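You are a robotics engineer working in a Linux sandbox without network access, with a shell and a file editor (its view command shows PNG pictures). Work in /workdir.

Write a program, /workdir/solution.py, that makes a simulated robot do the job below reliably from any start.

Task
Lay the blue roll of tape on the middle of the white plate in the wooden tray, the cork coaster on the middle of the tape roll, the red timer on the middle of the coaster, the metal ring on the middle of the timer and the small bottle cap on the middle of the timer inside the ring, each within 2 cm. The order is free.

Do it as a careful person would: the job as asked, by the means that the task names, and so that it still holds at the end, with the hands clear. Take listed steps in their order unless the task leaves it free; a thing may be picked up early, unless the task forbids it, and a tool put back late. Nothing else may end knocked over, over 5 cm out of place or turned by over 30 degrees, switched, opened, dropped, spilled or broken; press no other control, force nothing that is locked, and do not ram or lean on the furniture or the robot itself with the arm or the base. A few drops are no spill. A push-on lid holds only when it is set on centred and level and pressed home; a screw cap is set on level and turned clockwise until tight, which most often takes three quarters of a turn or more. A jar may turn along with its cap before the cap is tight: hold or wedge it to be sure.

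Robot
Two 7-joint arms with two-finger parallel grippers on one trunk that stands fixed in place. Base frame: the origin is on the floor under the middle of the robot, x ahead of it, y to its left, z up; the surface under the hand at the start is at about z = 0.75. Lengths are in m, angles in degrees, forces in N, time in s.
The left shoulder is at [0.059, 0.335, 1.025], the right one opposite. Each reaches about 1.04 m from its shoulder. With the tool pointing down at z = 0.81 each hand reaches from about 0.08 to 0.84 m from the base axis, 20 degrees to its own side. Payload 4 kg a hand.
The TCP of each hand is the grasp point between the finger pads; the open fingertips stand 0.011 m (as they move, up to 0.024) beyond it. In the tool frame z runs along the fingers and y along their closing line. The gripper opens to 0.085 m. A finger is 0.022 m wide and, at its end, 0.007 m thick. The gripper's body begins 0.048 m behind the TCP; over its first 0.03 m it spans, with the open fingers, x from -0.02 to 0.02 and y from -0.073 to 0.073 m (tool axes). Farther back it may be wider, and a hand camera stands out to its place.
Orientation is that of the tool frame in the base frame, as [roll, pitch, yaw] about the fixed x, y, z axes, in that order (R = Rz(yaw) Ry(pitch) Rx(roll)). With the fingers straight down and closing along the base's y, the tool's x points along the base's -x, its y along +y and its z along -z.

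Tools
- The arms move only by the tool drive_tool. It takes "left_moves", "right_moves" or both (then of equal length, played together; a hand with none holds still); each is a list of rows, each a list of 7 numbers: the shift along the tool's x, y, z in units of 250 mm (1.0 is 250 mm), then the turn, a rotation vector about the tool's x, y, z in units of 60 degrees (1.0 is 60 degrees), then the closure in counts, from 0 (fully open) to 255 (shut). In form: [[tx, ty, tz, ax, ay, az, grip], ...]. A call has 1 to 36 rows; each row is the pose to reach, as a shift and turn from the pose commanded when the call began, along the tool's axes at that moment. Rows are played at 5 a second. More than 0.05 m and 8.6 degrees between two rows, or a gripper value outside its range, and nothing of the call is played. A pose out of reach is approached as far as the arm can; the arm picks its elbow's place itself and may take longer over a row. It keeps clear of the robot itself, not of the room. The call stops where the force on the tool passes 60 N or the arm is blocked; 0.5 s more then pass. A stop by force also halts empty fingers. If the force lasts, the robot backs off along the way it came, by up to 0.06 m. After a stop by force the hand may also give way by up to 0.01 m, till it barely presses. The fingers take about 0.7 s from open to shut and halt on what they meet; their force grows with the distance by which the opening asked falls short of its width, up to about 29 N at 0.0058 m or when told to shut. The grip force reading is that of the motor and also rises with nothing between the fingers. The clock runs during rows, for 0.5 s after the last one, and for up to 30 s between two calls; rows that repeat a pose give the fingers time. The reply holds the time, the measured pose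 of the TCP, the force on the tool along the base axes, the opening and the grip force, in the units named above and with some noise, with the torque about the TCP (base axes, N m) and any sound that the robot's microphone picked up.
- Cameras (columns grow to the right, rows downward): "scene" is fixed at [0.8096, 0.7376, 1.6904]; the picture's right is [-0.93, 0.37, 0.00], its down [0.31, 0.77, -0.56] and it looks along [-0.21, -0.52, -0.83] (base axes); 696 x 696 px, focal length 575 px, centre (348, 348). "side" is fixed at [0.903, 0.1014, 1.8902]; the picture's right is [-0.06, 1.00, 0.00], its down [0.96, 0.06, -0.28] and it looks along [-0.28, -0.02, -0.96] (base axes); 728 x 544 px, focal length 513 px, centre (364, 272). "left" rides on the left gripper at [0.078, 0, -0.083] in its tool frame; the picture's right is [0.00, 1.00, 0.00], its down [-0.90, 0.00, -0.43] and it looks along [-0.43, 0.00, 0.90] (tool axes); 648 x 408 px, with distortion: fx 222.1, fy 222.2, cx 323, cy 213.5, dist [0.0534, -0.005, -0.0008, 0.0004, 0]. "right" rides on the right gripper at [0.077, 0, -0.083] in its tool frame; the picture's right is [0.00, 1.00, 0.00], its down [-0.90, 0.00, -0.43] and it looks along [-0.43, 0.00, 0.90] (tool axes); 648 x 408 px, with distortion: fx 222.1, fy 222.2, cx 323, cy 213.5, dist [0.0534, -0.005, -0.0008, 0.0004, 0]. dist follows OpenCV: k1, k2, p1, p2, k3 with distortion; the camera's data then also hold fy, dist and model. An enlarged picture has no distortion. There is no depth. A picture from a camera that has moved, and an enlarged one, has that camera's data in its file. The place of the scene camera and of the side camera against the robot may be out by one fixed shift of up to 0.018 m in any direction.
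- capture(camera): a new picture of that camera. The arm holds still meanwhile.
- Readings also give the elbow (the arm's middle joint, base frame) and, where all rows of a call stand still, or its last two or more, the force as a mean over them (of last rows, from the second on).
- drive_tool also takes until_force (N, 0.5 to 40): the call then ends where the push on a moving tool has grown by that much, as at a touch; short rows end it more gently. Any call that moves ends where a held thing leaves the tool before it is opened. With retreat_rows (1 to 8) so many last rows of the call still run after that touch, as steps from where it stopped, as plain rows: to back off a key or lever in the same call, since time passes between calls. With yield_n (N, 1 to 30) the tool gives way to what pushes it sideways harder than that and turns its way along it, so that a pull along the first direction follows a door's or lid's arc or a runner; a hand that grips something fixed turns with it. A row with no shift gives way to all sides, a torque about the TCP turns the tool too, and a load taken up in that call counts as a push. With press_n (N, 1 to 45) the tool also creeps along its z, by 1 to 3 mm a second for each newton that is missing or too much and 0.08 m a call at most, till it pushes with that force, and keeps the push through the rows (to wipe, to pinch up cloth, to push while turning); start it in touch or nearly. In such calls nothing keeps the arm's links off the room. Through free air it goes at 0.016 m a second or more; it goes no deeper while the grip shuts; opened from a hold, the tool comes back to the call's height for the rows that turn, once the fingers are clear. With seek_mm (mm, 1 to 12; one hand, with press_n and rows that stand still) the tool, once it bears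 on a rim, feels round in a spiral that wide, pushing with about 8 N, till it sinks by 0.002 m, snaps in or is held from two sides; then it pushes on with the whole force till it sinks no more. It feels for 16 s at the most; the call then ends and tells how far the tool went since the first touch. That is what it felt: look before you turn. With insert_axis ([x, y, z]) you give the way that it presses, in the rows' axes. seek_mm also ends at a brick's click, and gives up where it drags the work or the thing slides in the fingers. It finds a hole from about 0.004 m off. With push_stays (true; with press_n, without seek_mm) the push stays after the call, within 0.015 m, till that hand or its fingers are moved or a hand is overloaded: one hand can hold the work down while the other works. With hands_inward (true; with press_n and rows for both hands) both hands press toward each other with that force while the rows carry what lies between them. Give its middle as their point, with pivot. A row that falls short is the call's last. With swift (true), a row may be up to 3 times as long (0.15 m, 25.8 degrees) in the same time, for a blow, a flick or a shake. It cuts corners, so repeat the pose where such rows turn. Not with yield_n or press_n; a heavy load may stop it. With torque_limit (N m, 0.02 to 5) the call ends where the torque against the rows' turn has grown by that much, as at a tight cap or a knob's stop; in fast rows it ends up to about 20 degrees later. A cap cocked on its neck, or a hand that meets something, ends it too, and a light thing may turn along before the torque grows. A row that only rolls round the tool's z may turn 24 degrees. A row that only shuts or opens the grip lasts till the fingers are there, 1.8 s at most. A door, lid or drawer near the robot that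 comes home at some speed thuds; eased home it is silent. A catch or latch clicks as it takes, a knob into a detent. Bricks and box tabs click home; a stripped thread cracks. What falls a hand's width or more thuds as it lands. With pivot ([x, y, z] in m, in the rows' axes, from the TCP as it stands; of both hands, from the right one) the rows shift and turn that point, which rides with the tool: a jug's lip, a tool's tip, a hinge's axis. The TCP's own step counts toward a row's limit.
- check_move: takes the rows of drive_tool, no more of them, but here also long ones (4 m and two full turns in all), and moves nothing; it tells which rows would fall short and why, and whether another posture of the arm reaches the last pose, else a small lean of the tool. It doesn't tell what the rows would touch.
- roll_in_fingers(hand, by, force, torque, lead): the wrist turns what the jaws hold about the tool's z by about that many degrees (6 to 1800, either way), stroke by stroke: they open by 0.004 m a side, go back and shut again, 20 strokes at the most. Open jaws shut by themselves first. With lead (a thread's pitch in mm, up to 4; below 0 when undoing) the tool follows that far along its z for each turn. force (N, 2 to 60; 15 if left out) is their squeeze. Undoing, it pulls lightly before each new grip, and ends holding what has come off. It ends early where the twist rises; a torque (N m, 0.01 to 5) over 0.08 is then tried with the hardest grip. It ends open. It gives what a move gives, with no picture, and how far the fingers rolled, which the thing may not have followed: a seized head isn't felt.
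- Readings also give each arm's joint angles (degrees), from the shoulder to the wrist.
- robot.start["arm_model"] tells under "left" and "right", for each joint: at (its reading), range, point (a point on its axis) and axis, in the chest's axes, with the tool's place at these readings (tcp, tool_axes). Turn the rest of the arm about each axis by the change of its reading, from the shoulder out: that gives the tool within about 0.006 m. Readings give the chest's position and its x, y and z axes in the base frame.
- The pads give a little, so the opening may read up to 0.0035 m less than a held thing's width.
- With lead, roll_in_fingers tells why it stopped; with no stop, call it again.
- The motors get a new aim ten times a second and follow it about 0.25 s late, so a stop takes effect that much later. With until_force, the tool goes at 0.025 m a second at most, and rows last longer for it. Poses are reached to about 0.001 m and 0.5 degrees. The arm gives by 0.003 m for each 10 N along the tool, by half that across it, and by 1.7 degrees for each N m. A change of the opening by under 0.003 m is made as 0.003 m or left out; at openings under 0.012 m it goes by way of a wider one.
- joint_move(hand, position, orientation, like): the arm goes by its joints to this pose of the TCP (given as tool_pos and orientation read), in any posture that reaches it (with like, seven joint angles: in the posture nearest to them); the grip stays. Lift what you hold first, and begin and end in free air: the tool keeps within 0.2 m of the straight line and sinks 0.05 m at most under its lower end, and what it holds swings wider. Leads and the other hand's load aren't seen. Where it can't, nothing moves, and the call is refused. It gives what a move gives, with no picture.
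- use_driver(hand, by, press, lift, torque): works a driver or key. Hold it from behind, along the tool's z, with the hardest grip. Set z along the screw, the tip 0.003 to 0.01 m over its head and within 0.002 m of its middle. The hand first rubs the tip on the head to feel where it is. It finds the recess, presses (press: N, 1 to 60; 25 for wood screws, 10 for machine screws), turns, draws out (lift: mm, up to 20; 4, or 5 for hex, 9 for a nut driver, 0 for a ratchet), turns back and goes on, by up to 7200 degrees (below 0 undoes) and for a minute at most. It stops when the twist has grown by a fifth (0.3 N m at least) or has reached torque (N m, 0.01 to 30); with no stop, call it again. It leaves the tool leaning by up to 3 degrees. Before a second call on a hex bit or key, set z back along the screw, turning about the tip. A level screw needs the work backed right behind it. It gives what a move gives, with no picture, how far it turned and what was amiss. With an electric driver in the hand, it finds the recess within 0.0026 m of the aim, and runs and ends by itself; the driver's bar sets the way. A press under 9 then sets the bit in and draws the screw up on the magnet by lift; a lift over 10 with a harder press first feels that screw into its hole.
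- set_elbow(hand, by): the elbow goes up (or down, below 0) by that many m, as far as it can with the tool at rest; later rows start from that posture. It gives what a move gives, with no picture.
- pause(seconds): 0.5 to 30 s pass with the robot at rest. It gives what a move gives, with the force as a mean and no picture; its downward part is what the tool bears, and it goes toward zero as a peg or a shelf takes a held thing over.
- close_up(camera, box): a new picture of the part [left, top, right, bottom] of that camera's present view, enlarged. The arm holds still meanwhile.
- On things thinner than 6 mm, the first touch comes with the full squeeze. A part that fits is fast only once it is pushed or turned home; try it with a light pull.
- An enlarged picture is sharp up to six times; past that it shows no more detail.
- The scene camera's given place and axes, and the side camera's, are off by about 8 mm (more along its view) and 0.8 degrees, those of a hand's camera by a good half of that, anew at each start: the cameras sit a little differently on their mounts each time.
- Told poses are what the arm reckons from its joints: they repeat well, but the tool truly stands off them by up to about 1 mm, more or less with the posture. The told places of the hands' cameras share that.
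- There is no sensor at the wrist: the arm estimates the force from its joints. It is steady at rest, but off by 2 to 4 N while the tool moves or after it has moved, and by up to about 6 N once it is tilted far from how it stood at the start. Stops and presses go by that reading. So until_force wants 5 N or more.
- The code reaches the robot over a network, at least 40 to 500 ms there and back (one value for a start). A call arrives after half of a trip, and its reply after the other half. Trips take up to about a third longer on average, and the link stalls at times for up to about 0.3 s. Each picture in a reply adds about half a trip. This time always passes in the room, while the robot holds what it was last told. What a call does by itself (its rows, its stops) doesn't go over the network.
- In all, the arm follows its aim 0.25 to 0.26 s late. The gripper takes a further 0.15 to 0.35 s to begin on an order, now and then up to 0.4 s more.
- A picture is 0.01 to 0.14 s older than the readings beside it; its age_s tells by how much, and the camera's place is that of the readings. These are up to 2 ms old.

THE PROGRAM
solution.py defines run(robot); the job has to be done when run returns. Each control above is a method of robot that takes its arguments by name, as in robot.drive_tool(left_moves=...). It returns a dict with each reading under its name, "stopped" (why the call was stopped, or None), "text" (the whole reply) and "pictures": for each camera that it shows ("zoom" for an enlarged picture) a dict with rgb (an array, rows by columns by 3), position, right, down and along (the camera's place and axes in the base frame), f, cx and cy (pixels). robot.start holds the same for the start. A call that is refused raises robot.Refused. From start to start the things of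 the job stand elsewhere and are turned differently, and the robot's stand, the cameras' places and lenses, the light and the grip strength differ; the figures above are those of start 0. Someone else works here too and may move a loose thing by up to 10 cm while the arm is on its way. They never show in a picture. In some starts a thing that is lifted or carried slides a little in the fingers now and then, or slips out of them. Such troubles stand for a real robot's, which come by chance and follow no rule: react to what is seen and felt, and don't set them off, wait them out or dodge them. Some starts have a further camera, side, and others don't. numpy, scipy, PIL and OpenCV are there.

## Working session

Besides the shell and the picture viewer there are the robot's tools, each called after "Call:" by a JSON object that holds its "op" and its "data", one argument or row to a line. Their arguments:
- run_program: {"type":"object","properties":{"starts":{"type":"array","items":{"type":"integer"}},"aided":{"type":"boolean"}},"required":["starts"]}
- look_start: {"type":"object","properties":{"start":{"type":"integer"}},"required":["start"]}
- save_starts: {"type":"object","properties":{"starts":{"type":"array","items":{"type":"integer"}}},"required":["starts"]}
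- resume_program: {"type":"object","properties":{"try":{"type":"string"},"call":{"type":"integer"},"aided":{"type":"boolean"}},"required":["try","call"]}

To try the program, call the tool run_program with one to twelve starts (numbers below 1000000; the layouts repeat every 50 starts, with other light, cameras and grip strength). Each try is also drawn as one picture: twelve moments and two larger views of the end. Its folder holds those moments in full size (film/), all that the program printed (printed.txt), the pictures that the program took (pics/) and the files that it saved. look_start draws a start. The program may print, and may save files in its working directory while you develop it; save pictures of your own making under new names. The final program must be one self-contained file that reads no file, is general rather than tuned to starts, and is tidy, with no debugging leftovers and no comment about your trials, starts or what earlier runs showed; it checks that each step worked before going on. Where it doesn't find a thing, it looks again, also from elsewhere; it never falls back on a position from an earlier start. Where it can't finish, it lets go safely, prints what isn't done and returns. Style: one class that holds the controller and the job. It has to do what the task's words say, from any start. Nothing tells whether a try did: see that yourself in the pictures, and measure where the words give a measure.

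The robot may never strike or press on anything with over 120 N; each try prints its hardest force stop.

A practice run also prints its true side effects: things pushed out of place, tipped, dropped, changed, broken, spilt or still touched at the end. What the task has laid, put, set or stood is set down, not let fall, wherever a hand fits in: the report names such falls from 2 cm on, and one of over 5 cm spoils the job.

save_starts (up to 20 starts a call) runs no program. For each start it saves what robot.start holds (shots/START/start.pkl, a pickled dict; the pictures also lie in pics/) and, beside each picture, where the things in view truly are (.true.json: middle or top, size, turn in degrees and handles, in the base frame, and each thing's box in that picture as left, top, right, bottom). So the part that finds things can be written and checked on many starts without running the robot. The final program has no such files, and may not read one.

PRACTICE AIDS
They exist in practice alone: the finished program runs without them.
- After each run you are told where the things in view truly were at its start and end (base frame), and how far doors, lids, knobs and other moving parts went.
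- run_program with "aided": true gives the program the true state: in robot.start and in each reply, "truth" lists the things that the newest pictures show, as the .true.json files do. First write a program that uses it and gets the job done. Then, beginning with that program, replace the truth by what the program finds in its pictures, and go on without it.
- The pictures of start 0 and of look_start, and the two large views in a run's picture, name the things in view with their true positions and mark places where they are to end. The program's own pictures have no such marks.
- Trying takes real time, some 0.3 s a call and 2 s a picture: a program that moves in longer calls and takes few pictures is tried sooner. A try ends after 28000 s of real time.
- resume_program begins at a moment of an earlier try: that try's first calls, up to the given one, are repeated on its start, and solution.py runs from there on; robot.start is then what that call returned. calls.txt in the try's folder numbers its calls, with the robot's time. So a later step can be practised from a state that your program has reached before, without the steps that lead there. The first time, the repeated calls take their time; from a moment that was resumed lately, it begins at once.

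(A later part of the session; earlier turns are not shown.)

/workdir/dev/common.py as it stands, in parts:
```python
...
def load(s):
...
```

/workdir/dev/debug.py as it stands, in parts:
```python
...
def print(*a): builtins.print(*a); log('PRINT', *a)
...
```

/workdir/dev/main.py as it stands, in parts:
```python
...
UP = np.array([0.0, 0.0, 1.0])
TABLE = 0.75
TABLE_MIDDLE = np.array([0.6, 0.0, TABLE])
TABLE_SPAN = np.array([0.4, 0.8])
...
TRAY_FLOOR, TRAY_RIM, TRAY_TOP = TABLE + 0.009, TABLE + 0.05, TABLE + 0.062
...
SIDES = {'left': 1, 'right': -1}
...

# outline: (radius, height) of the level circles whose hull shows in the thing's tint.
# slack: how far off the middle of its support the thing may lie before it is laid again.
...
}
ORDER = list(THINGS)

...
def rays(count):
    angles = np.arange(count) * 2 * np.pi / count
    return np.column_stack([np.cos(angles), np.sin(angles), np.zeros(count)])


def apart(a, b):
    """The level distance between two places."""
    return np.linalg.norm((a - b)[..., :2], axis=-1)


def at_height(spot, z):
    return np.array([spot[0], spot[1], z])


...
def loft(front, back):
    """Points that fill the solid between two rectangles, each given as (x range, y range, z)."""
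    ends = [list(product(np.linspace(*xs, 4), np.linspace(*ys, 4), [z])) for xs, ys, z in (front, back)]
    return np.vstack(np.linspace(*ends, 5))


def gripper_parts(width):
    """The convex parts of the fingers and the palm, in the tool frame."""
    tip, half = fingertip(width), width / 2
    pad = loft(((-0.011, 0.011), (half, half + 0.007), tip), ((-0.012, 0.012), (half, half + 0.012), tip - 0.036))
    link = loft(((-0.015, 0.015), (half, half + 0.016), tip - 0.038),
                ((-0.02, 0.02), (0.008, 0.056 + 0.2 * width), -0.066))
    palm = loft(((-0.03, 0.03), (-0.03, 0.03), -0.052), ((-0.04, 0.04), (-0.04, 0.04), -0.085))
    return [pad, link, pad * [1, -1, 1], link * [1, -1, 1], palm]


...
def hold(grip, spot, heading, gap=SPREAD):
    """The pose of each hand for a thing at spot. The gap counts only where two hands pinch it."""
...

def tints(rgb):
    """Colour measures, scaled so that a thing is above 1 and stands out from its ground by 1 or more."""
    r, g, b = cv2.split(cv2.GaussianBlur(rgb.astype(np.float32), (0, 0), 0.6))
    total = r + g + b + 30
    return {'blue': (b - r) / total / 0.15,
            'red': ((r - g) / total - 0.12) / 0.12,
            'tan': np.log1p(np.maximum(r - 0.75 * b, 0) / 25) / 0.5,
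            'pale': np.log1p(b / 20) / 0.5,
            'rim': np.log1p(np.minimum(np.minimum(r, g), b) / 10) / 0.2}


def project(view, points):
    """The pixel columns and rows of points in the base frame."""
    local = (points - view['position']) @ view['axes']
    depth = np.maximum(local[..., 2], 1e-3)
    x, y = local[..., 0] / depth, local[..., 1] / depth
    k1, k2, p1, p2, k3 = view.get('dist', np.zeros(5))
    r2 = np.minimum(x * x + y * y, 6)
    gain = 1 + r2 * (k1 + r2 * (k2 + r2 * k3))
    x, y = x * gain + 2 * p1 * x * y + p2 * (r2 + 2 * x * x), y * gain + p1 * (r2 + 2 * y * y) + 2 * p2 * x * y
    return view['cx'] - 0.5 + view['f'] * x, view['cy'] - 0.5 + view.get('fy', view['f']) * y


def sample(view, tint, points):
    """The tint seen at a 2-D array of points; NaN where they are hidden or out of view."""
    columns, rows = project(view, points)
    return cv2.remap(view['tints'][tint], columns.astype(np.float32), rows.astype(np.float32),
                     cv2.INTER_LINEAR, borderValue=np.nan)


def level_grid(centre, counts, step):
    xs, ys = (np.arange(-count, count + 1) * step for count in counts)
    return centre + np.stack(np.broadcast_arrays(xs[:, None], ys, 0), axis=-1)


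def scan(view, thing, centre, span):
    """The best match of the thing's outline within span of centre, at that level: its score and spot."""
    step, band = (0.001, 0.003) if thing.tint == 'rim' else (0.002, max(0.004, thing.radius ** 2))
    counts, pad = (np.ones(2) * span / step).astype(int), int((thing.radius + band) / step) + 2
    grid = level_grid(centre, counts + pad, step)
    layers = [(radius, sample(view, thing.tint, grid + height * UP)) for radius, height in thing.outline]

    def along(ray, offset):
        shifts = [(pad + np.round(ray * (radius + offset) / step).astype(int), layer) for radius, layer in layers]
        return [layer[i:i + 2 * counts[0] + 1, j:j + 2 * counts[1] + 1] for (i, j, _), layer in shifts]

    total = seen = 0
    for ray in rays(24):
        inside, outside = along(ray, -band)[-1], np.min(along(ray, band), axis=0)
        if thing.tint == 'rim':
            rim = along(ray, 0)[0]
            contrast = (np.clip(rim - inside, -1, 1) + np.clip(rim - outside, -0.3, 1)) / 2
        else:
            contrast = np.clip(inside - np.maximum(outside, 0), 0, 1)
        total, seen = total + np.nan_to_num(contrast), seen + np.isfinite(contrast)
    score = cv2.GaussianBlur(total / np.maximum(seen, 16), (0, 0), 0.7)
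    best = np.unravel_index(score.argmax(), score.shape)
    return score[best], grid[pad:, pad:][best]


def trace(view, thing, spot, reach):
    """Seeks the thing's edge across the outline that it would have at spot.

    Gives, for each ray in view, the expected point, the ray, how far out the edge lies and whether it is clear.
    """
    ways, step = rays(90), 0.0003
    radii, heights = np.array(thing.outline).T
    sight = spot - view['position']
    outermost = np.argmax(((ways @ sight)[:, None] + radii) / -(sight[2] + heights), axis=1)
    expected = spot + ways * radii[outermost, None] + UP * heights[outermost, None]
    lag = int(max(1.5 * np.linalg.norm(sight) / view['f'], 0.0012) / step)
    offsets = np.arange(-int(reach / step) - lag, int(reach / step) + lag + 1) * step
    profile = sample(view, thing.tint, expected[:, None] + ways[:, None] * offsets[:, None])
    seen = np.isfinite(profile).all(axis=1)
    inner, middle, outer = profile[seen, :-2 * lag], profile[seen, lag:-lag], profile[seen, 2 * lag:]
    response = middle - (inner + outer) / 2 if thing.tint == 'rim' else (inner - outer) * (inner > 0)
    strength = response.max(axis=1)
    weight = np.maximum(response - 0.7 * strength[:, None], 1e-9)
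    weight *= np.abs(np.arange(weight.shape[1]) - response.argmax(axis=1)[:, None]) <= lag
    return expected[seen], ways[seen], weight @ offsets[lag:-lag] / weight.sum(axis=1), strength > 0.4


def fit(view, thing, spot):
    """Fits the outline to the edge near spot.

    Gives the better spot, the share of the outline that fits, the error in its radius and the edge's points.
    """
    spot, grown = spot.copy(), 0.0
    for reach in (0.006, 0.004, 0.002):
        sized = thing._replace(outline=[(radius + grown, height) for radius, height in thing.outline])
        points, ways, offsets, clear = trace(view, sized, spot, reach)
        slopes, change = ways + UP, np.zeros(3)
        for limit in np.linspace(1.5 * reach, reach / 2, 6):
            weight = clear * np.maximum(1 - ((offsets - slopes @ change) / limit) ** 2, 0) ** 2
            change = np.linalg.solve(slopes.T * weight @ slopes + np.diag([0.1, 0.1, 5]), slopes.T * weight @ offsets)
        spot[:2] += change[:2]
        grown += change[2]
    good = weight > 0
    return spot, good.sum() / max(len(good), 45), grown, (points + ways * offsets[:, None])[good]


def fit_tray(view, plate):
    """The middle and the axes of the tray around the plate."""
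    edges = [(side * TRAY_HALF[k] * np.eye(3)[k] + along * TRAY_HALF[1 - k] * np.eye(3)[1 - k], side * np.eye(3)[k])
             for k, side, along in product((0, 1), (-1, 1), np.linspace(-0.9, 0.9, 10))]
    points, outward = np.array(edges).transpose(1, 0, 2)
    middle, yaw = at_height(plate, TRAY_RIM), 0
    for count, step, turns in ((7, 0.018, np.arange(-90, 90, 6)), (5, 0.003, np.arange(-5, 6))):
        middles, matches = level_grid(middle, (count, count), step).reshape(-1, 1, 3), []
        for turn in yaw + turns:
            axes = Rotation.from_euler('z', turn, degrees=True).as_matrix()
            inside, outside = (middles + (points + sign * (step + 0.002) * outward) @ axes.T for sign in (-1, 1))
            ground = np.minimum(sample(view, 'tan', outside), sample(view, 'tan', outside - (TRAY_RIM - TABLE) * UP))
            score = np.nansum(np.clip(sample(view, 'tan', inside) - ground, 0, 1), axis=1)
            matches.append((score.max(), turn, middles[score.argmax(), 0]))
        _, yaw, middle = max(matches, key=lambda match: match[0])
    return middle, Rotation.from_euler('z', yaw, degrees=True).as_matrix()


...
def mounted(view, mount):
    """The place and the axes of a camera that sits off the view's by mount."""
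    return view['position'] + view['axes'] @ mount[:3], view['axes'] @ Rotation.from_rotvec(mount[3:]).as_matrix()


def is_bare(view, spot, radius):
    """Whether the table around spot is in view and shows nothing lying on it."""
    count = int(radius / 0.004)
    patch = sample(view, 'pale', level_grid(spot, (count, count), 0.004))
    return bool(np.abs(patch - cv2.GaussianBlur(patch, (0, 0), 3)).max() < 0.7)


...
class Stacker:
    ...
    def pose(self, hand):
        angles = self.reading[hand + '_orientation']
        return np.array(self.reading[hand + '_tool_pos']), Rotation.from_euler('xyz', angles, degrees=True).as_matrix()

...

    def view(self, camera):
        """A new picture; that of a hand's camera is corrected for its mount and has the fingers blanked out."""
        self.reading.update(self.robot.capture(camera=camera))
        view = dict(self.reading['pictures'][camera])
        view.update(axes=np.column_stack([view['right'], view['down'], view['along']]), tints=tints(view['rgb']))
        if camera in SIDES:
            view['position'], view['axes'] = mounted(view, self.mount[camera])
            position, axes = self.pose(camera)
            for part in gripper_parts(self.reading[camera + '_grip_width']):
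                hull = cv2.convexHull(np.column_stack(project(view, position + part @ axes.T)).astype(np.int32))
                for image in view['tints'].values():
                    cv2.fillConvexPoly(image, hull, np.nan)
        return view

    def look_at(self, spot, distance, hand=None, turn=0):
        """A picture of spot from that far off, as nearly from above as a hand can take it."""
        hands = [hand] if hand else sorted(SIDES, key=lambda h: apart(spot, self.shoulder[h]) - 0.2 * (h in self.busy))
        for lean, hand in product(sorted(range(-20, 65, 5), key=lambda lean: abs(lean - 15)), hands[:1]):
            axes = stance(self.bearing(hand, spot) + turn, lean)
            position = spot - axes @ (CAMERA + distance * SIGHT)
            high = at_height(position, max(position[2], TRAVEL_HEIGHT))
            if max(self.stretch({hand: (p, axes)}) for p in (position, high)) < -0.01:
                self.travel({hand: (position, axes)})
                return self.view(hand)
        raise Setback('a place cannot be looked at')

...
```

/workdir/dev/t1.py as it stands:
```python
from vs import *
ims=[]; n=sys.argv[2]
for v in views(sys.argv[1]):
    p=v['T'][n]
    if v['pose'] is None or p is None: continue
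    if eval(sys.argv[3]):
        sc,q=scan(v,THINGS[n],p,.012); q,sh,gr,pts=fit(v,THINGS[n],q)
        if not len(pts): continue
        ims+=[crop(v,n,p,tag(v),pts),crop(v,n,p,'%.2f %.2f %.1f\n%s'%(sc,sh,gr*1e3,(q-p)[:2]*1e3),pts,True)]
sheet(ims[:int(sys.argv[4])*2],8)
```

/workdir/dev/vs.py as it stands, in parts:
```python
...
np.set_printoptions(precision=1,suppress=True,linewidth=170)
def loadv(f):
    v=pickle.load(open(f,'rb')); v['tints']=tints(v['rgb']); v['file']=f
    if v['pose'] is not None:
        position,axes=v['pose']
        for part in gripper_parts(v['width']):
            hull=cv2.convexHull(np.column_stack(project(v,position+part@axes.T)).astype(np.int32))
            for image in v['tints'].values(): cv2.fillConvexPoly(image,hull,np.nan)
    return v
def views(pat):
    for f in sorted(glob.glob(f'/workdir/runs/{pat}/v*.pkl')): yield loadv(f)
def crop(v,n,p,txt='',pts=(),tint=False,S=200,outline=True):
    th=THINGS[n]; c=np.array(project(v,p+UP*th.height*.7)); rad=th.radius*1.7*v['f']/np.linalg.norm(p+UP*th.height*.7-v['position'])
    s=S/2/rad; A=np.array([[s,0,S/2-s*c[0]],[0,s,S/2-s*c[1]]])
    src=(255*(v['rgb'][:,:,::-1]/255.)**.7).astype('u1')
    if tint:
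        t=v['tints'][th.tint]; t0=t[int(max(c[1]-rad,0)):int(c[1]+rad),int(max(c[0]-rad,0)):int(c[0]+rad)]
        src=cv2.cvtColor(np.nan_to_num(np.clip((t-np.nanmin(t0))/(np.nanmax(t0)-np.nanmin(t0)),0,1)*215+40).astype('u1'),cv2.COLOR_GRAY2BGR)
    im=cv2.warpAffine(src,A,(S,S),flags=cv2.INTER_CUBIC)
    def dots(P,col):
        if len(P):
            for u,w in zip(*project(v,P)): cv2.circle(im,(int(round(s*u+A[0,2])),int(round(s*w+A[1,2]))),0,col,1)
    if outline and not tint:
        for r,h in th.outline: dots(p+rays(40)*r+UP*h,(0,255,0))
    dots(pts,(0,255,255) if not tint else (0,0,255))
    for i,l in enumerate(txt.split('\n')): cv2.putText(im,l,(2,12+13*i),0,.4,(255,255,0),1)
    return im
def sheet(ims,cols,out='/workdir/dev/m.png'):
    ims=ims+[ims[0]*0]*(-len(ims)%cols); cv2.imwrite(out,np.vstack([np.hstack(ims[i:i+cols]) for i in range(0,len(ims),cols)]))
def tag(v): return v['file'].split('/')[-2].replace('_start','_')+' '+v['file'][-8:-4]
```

View /workdir/dev/m.png

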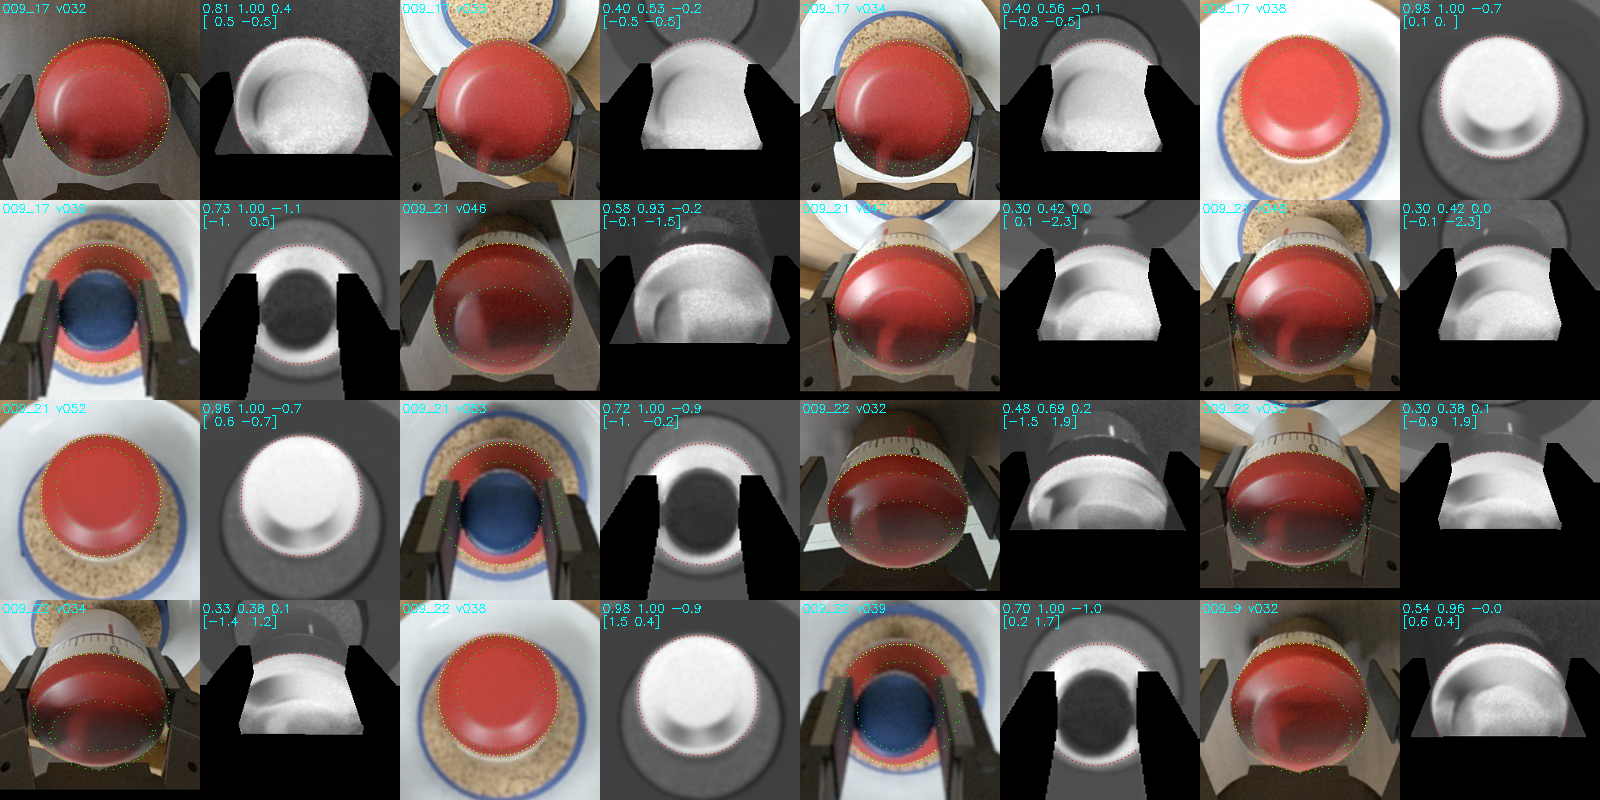

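```bash
cd /workdir/dev; python3 - <<'E'
s=open('main.py').read()
a=s.index("def tints(rgb):"); b=s.index("def project(view, points):")
s=s[:a]+'''# Colour measures, scaled so that a thing lies above 1 and stands out from its ground by 1 or more.
TINTS = {
    'blue': lambda r, g, b: (b - r) / (r + g + b + 30) / 0.15,
    'red': lambda r, g, b: ((r - g) / (r + g + b + 30) - 0.12) / 0.12,
    'tan': lambda r, g, b: np.log1p(np.maximum(r - 0.75 * b, 0) / 25) / 0.5,
    'pale': lambda r, g, b: np.log1p(b / 20) / 0.5,
    'rim': lambda r, g, b: np.log1p(np.minimum(np.minimum(r, g), b) / 10) / 0.2,
}


'''+s[b:]
s=s.replace('''def sample(view, tint, points):
    """The tint seen at a 2-D array of points; NaN where they are hidden or out of view."""
    columns, rows = project(view, points)
    return cv2.remap(view['tints'][tint], columns.astype(np.float32), rows.astype(np.float32),
''','''def tinted(view, tint, z):
    """The view with an image of the tint, blanked where the camera's own gripper hides the height z."""
    image = TINTS[tint](*cv2.split(cv2.GaussianBlur(view['rgb'].astype(np.float32), (0, 0), 0.6)))
    for part in view['gripper']:
        over = part[part[:, 2] > z - 0.005]
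        if len(over):
            cv2.fillConvexPoly(image, cv2.convexHull(np.column_stack(project(view, over)).astype(np.int32)), np.nan)
    return dict(view, image=image)


def sample(view, points):
    """What a tinted view shows at a 2-D array of points; NaN where they are hidden or out of view."""
    columns, rows = project(view, points)
    return cv2.remap(view['image'], columns.astype(np.float32), rows.astype(np.float32),
''')
a=s.index("def scan(view"); b=s.index("def trace(view")
s=s[:a]+'''def scan(view, thing, centre, span):
    """The best match of the thing's outline within span of centre, at that level: its score and spot."""
    view = tinted(view, thing.tint, centre[2] + thing.outline[0][1])
    step, band = (0.001, 0.003) if thing.tint == 'rim' else (0.002, max(0.004, thing.radius ** 2))
    counts, pad = (np.ones(2) * span / step).astype(int), int((thing.radius + band) / step) + 2
    grid = level_grid(centre, counts + pad, step)
    layers = [(radius, sample(view, grid + height * UP)) for radius, height in thing.outline]

    def along(ray, offset):
        shifts = [(pad + np.round(ray * (radius + offset) / step).astype(int), layer) for radius, layer in layers]
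        return [layer[i:i + 2 * counts[0] + 1, j:j + 2 * counts[1] + 1] for (i, j, _), layer in shifts]

    total = seen = 0
    for ray in rays(24):
        inside, outside = along(ray, -band)[0], np.min(along(ray, band), axis=0)
        if thing.tint == 'rim':
            rim = along(ray, 0)[0]
            contrast = (np.clip(rim - inside, -1, 1) + np.clip(rim - outside, -0.3, 1)) / 2
        else:
            contrast = np.clip(np.minimum(inside, along(ray, -thing.depth)[0]) - np.maximum(outside, 0), 0, 1)
        total, seen = total + np.nan_to_num(contrast), seen + np.isfinite(contrast)
    score = cv2.GaussianBlur(total / np.maximum(seen, 14), (0, 0), 0.7)
    best = np.unravel_index(score.argmax(), score.shape)
    return score[best], grid[pad:, pad:][best]


'''+s[b:]
s=s.replace("profile = sample(view, thing.tint, expected","profile = sample(view, expected")
s=s.replace("""    spot, grown = spot.copy(), 0.0
""","""    view = tinted(view, thing.tint, spot[2] + thing.outline[0][1])
    spot, grown = spot.copy(), 0.0
""")
s=s.replace("""    middle, yaw = at_height(plate, TRAY_RIM), 0
""","""    view, middle, yaw = tinted(view, 'tan', TRAY_RIM), at_height(plate, TRAY_RIM), 0
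""").replace("sample(view, 'tan', ","sample(view, ").replace("sample(view, 'pale', level_grid","sample(tinted(view, 'pale', TABLE), level_grid")
a=s.index("# outline: (radius"); b=s.index("ORDER = list")
s=s[:a]+'''# outline: (radius, height) of the level circles whose hull shows in the thing's tint, the main one first.
# depth: how far inward from that circle the tint must hold.
# slack: how far off the middle of its support the thing may lie before it is laid again.
Thing = namedtuple('Thing', 'radius height tint outline depth support slack')
THINGS = {
    'plate': Thing(0.100, 0.020, 'pale', [(0.100, 0.020)], 0.025, None, None),
    'tape': Thing(0.056, 0.025, 'blue', [(0.056, 0.025), (0.056, 0.0)], 0.009, 'plate', 0.009),
    'coaster': Thing(0.050, 0.006, 'tan', [(0.050, 0.006), (0.050, 0.003)], 0.022, 'tape', 0.009),
    'timer': Thing(0.031, 0.0625, 'red', [(0.0305, 0.048), (0.0275, 0.057), (0.02, 0.0625)], 0.01, 'coaster', 0.01),
    'cap': Thing(0.016, 0.013, 'blue', [(0.0155, 0.012), (0.0155, 0.005)], 0.01, 'timer', 0.005),
    'ring': Thing(0.023, 0.028, 'rim', [(0.021, 0.028)], 0.003, 'timer', 0.009),
}
'''+s[b:]
a=s.index("    def view(self, camera):"); b=s.index("    def look_at(")
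s=s[:a]+'''    def view(self, camera):
        """A new picture; that of a hand's camera is corrected for its mount and knows where the gripper is."""
        self.reading.update(self.robot.capture(camera=camera))
        view = dict(self.reading['pictures'][camera], gripper=[])
        view['axes'] = np.column_stack([view['right'], view['down'], view['along']])
        if camera in SIDES:
            position, axes = self.pose(camera)
            view['position'], view['axes'] = mounted(view, self.mount[camera])
            view['gripper'] = [position + part @ axes.T for part in gripper_parts(self.reading[camera + '_grip_width'])]
        return view

'''+s[b:]
s=s.replace("palm = loft(((-0.03, 0.03), (-0.03, 0.03), -0.052), ((-0.04, 0.04), (-0.04, 0.04), -0.085))","palm = loft(((-0.026, 0.026), (-0.03, 0.03), -0.056), ((-0.04, 0.04), (-0.04, 0.04), -0.085))")
open('main.py','w').write(s)
s=open('vs.py').read()
a=s.index("def loadv"); b=s.index("def views")
s=s[:a]+'''def loadv(f):
    v=pickle.load(open(f,'rb')); v['file']=f
    v['gripper']=[] if v['pose'] is None else [v['pose'][0]+part@v['pose'][1].T for part in gripper_parts(v['width'])]
    return v
'''+s[b:]
s=s.replace("t=v['tints'][th.tint];","t=tinted(v,th.tint,p[2]+th.outline[0][1])['image'];")
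open('vs.py','w').write(s)
E
cat > st.py <<'E'
# statistics of true and false matches
from vs import *
import collections
from multiprocessing import Pool
def one(f):
    v=loadv(f); out=[]
    if v['pose'] is None or 'calibrate' in v['who'] or 'plate' not in v['at']: return out
    for n in ORDER[1:]:
        th=THINGS[n]; p=v['T'][n]
        if p is None: continue
        D=np.linalg.norm(p-v['position']); u,w=project(v,p+th.height*UP); px=D/v['f']
        held=v['held']==n; near=np.linalg.norm(p-v['pose'][0])<.12 or (n=='coaster' and apart(p,v['pose'][0])<.13 and v['pose'][0][2]<.8)
        top=ORDER[min(len(v['stack']),5)] if 'inspect' in v['who'] else None
        if held: k='held'
        elif p[2]>.76: k='insp' if n==top else 'seetop' if v['held'] and n==v['stack'][-1] and 'see_top' in v['who'] else 'thru' if n=='cap' and (top=='ring' or v['held']=='ring') else None
        else: k='near' if near else 'far' if 60<u<590 and 40<w<220 and apart(p,v['position'])<.3 else None
        if k:
            sc,q=scan(v,th,p,.012); q,sh,gr,_=fit(v,th,q); out.append((n,k,sc,sh,gr*1e3,apart(q,p)*1e3,tag(v)))
        if v['held'] or 'inspect' in v['who'] and n!=top: continue
        # best false match: paint the true thing out
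        v2=dict(v,gripper=v['gripper']+[np.vstack([p+rays(24)*(th.radius+.004)+h*UP for h in (0,th.height)])+[0,0,0]])
        img=v['rgb'].copy(); pts=v2['gripper'][-1]
        if ((pts-v['position'])@v['axes'][:,2]).min()>.02:
            hull=cv2.convexHull(np.column_stack(project(v,pts)).astype(np.int32))
        else: hull=None
        old=main.tinted
        def t2(view,tint,z):
            o=old(view,tint,z)
            if hull is not None: cv2.fillConvexPoly(o['image'],hull,np.nan)
            return o
        main.tinted=t2
        low=np.maximum(v['position'][:2]-.35,TABLE_MIDDLE[:2]-TABLE_SPAN); high=np.minimum(v['position'][:2]+.35,TABLE_MIDDLE[:2]+TABLE_SPAN)
        sc,q=scan(v,th,at_height((low+high)/2,.753),(high-low)/2); q,sh,gr,_=fit(v,th,q); main.tinted=old
        out.append((n,'FALSE',sc,sh,gr*1e3,q,tag(v),f))
    return out
if __name__=='__main__':
    cv2.setNumThreads(1)
    fs=sorted(f for pat in sys.argv[1:] for f in glob.glob(f'/workdir/runs/{pat}/v*.pkl'))
    R=collections.defaultdict(list)
    with Pool(2) as P:
        for o in P.imap(one,fs,8):
            for r in o: R[r[:2]].append(r[2:])
    pickle.dump(R,open('st.pk','wb')); ims=[]
    for k in sorted(R):
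        if k[1]=='FALSE':
            w=sorted(R[k],key=lambda r:-min(r[0],r[1]))[:8]
            print(k,len(R[k]),' '.join('%.2f/%.2f/%.1f'%r[:3] for r in w))
            ims+=[crop(loadv(r[5]),k[0],r[3],r[4]+'\n%.2f %.2f %.1f'%r[:3]) for r in w]
        else:
            a=np.array([r[:4] for r in R[k]]); print(k,len(a),'score min %.2f p10 %.2f | share min %.2f p10 %.2f | gr %.1f..%.1f | err med %.1f max %.1f'%(a[:,0].min(),np.percentile(a[:,0],10),a[:,1].min(),np.percentile(a[:,1],10),a[:,2].min(),a[:,2].max(),np.median(a[:,3]),a[:,3].max()),R[k][a[:,0].argmin()][4],'|',R[k][a[:,3].argmax()][4])
    sheet(ims,8)
E
time python3 st.py '009_*'
```

```text
('cap', 'FALSE') 79 0.70/0.64/-1.7 0.68/0.57/-3.6 0.59/0.56/-0.6 0.68/0.54/-2.2 0.64/0.51/-1.8 0.65/0.49/-2.0 0.47/0.50/-5.7 0.74/0.47/-0.3
('cap', 'far') 6 score min 0.98 p10 0.98 | share min 0.99 p10 0.99 | gr 1.3..1.8 | err med 1.4 max 3.2 009_17 v017 | 009_17 v017
('cap', 'held') 8 score min 0.85 p10 0.86 | share min 0.67 p10 0.68 | gr -1.4..0.7 | err med 1.2 max 2.6 009_21 v052 | 009_21 v052
('cap', 'insp') 4 score min 0.95 p10 0.95 | share min 1.00 p10 1.00 | gr -0.3..-0.1 | err med 0.8 max 0.9 009_9 v040 | 009_9 v040
('cap', 'near') 4 score min 0.99 p10 0.99 | share min 1.00 p10 1.00 | gr -0.3..-0.1 | err med 1.0 max 1.8 009_22 v037 | 009_22 v037
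('cap', 'seetop') 4 score min 0.97 p10 0.98 | share min 1.00 p10 1.00 | gr 0.0..0.1 | err med 1.2 max 2.2 009_17 v043 | 009_9 v043
('cap', 'thru') 8 score min 0.66 p10 0.69 | share min 1.00 p10 1.00 | gr -1.2..1.0 | err med 1.1 max 2.2 009_17 v044 | 009_21 v058
('coaster', 'FALSE') 82 0.98/0.93/-1.9 0.79/1.00/-2.9 0.74/1.00/-3.6 0.73/1.00/-4.2 0.67/0.71/-3.1 0.66/1.00/-4.3 0.65/0.99/-3.6 0.65/1.00/-4.2
('coaster', 'far') 14 score min 0.99 p10 0.99 | share min 1.00 p10 1.00 | gr -0.4..0.5 | err med 1.5 max 2.1 009_17 v014 | 009_22 v023
('coaster', 'held') 16 score min 0.55 p10 0.61 | share min 0.47 p10 0.54 | gr -1.3..1.4 | err med 2.6 max 5.8 009_9 v026 | 009_22 v028
('coaster', 'insp') 4 score min 0.99 p10 0.99 | share min 1.00 p10 1.00 | gr -0.4..-0.3 | err med 1.2 max 1.6 009_17 v030 | 009_21 v044
('coaster', 'near') 11 score min 0.57 p10 0.71 | share min 0.71 p10 0.73 | gr -1.7..-0.2 | err med 2.1 max 3.3 009_9 v024 | 009_22 v024
('coaster', 'seetop') 4 score min 0.80 p10 0.83 | share min 0.83 p10 0.86 | gr -0.7..-0.4 | err med 1.4 max 1.6 009_17 v033 | 009_21 v047
('ring', 'FALSE') 79 0.49/0.52/-1.4 0.48/0.57/0.3 0.46/0.54/-0.8 0.45/0.62/0.9 0.45/0.47/0.6 0.45/0.48/-0.1 0.45/0.60/0.4 0.44/0.60/-0.4
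('ring', 'far') 4 score min 0.89 p10 0.89 | share min 1.00 p10 1.00 | gr -0.2..0.0 | err med 1.0 max 2.6 009_9 v014 | 009_22 v013
('ring', 'held') 8 score min 0.34 p10 0.35 | share min 0.68 p10 0.71 | gr -3.0..1.2 | err med 1.8 max 6.2 009_21 v057 | 009_21 v057
('ring', 'insp') 4 score min 0.78 p10 0.81 | share min 1.00 p10 1.00 | gr -0.5..-0.1 | err med 1.1 max 1.4 009_17 v045 | 009_9 v045
('ring', 'near') 4 score min 0.81 p10 0.82 | share min 0.93 p10 0.95 | gr -0.5..-0.0 | err med 1.5 max 1.8 009_17 v042 | 009_22 v042
('tape', 'FALSE') 83 0.26/0.29/0.1 0.27/0.24/0.4 0.25/0.18/-2.1 0.35/0.17/-0.1 0.21/0.16/-0.1 0.26/0.16/-0.1 0.13/0.19/-0.0 0.26/0.13/0.1
('tape', 'far') 4 score min 0.96 p10 0.96 | share min 1.00 p10 1.00 | gr 0.7..1.9 | err med 0.8 max 1.0 009_17 v013 | 009_17 v013
('tape', 'held') 8 score min 0.97 p10 0.97 | share min 0.87 p10 0.88 | gr -0.8..-0.3 | err med 0.9 max 1.7 009_17 v019 | 009_22 v020
('tape', 'insp') 4 score min 0.98 p10 0.98 | share min 0.99 p10 0.99 | gr -1.0..-0.5 | err med 0.9 max 1.4 009_22 v021 | 009_22 v021
('tape', 'near') 5 score min 0.99 p10 0.99 | share min 0.94 p10 0.95 | gr -0.0..0.4 | err med 1.1 max 1.4 009_21 v020 | 009_21 v020
('tape', 'seetop') 8 score min 0.73 p10 0.74 | share min 0.73 p10 0.74 | gr -1.3..-0.2 | err med 1.4 max 1.9 009_21 v040 | 009_22 v026
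('timer', 'FALSE') 79 0.14/0.27/0.0 0.12/0.23/0.0 0.11/0.24/0.1 0.11/0.25/0.1 0.09/0.19/0.0 0.08/0.27/0.1 0.06/0.18/0.1 0.05/0.40/-0.1
('timer', 'far') 7 score min 0.85 p10 0.86 | share min 0.96 p10 0.97 | gr -0.1..1.0 | err med 1.1 max 3.7 009_21 v024 | 009_21 v036
('timer', 'held') 8 score min 0.63 p10 0.63 | share min 0.71 p10 0.73 | gr -0.1..1.0 | err med 1.1 max 2.2 009_21 v048 | 009_21 v048
('timer', 'insp') 4 score min 0.91 p10 0.91 | share min 1.00 p10 1.00 | gr -0.4..-0.2 | err med 1.2 max 2.5 009_9 v035 | 009_22 v035
('timer', 'near') 6 score min 0.00 p10 0.33 | share min 0.00 p10 0.37 | gr 0.0..1.0 | err med 1.5 max 17.0 009_22 v025 | 009_22 v025
('timer', 'seetop') 4 score min 0.87 p10 0.87 | share min 1.00 p10 1.00 | gr -0.4..-0.1 | err med 0.6 max 1.5 009_17 v038 | 009_22 v038
real	0m9.087s
user	0m15.384s
sys	0m1.588s
```

View /workdir/dev/m.png

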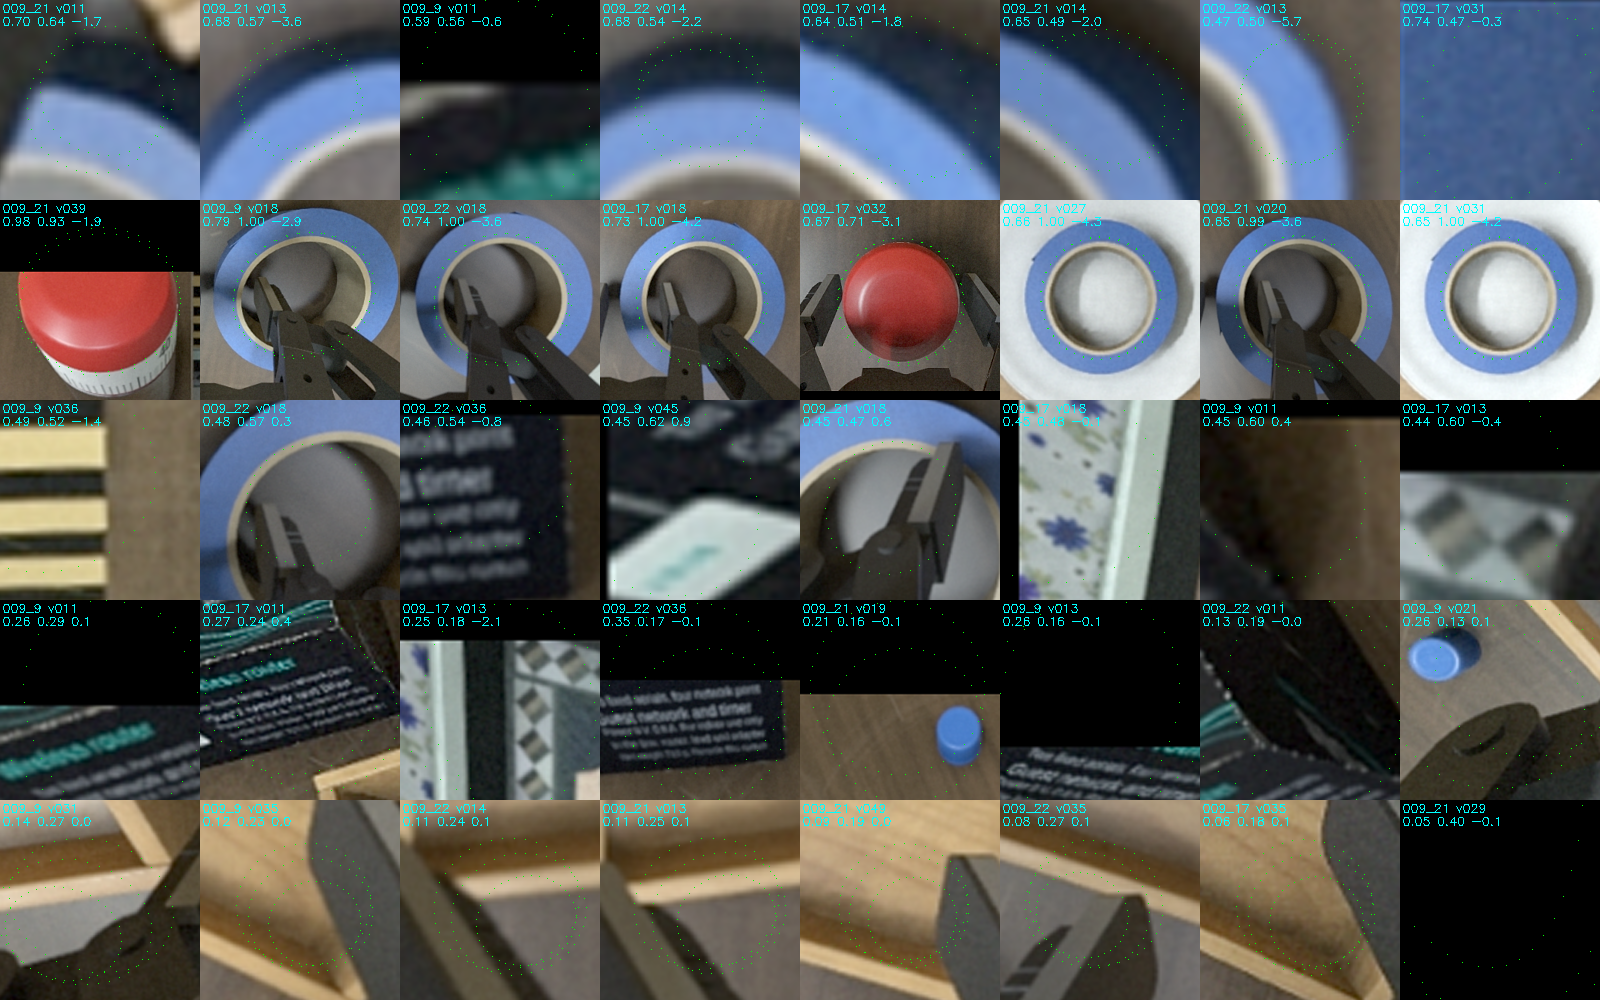

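```bash
cd /workdir/dev; python3 t1.py '009_*' ring "v['held']=='ring'" 8; cp m.png m1.png; python3 t1.py '009_*' coaster "v['held']=='coaster'" 8; python3 -c "
import cv2,numpy as np
cv2.imwrite('m.png',np.vstack([cv2.imread('m1.png'),cv2.imread('m.png')]))"
```

```text
(no output)
```

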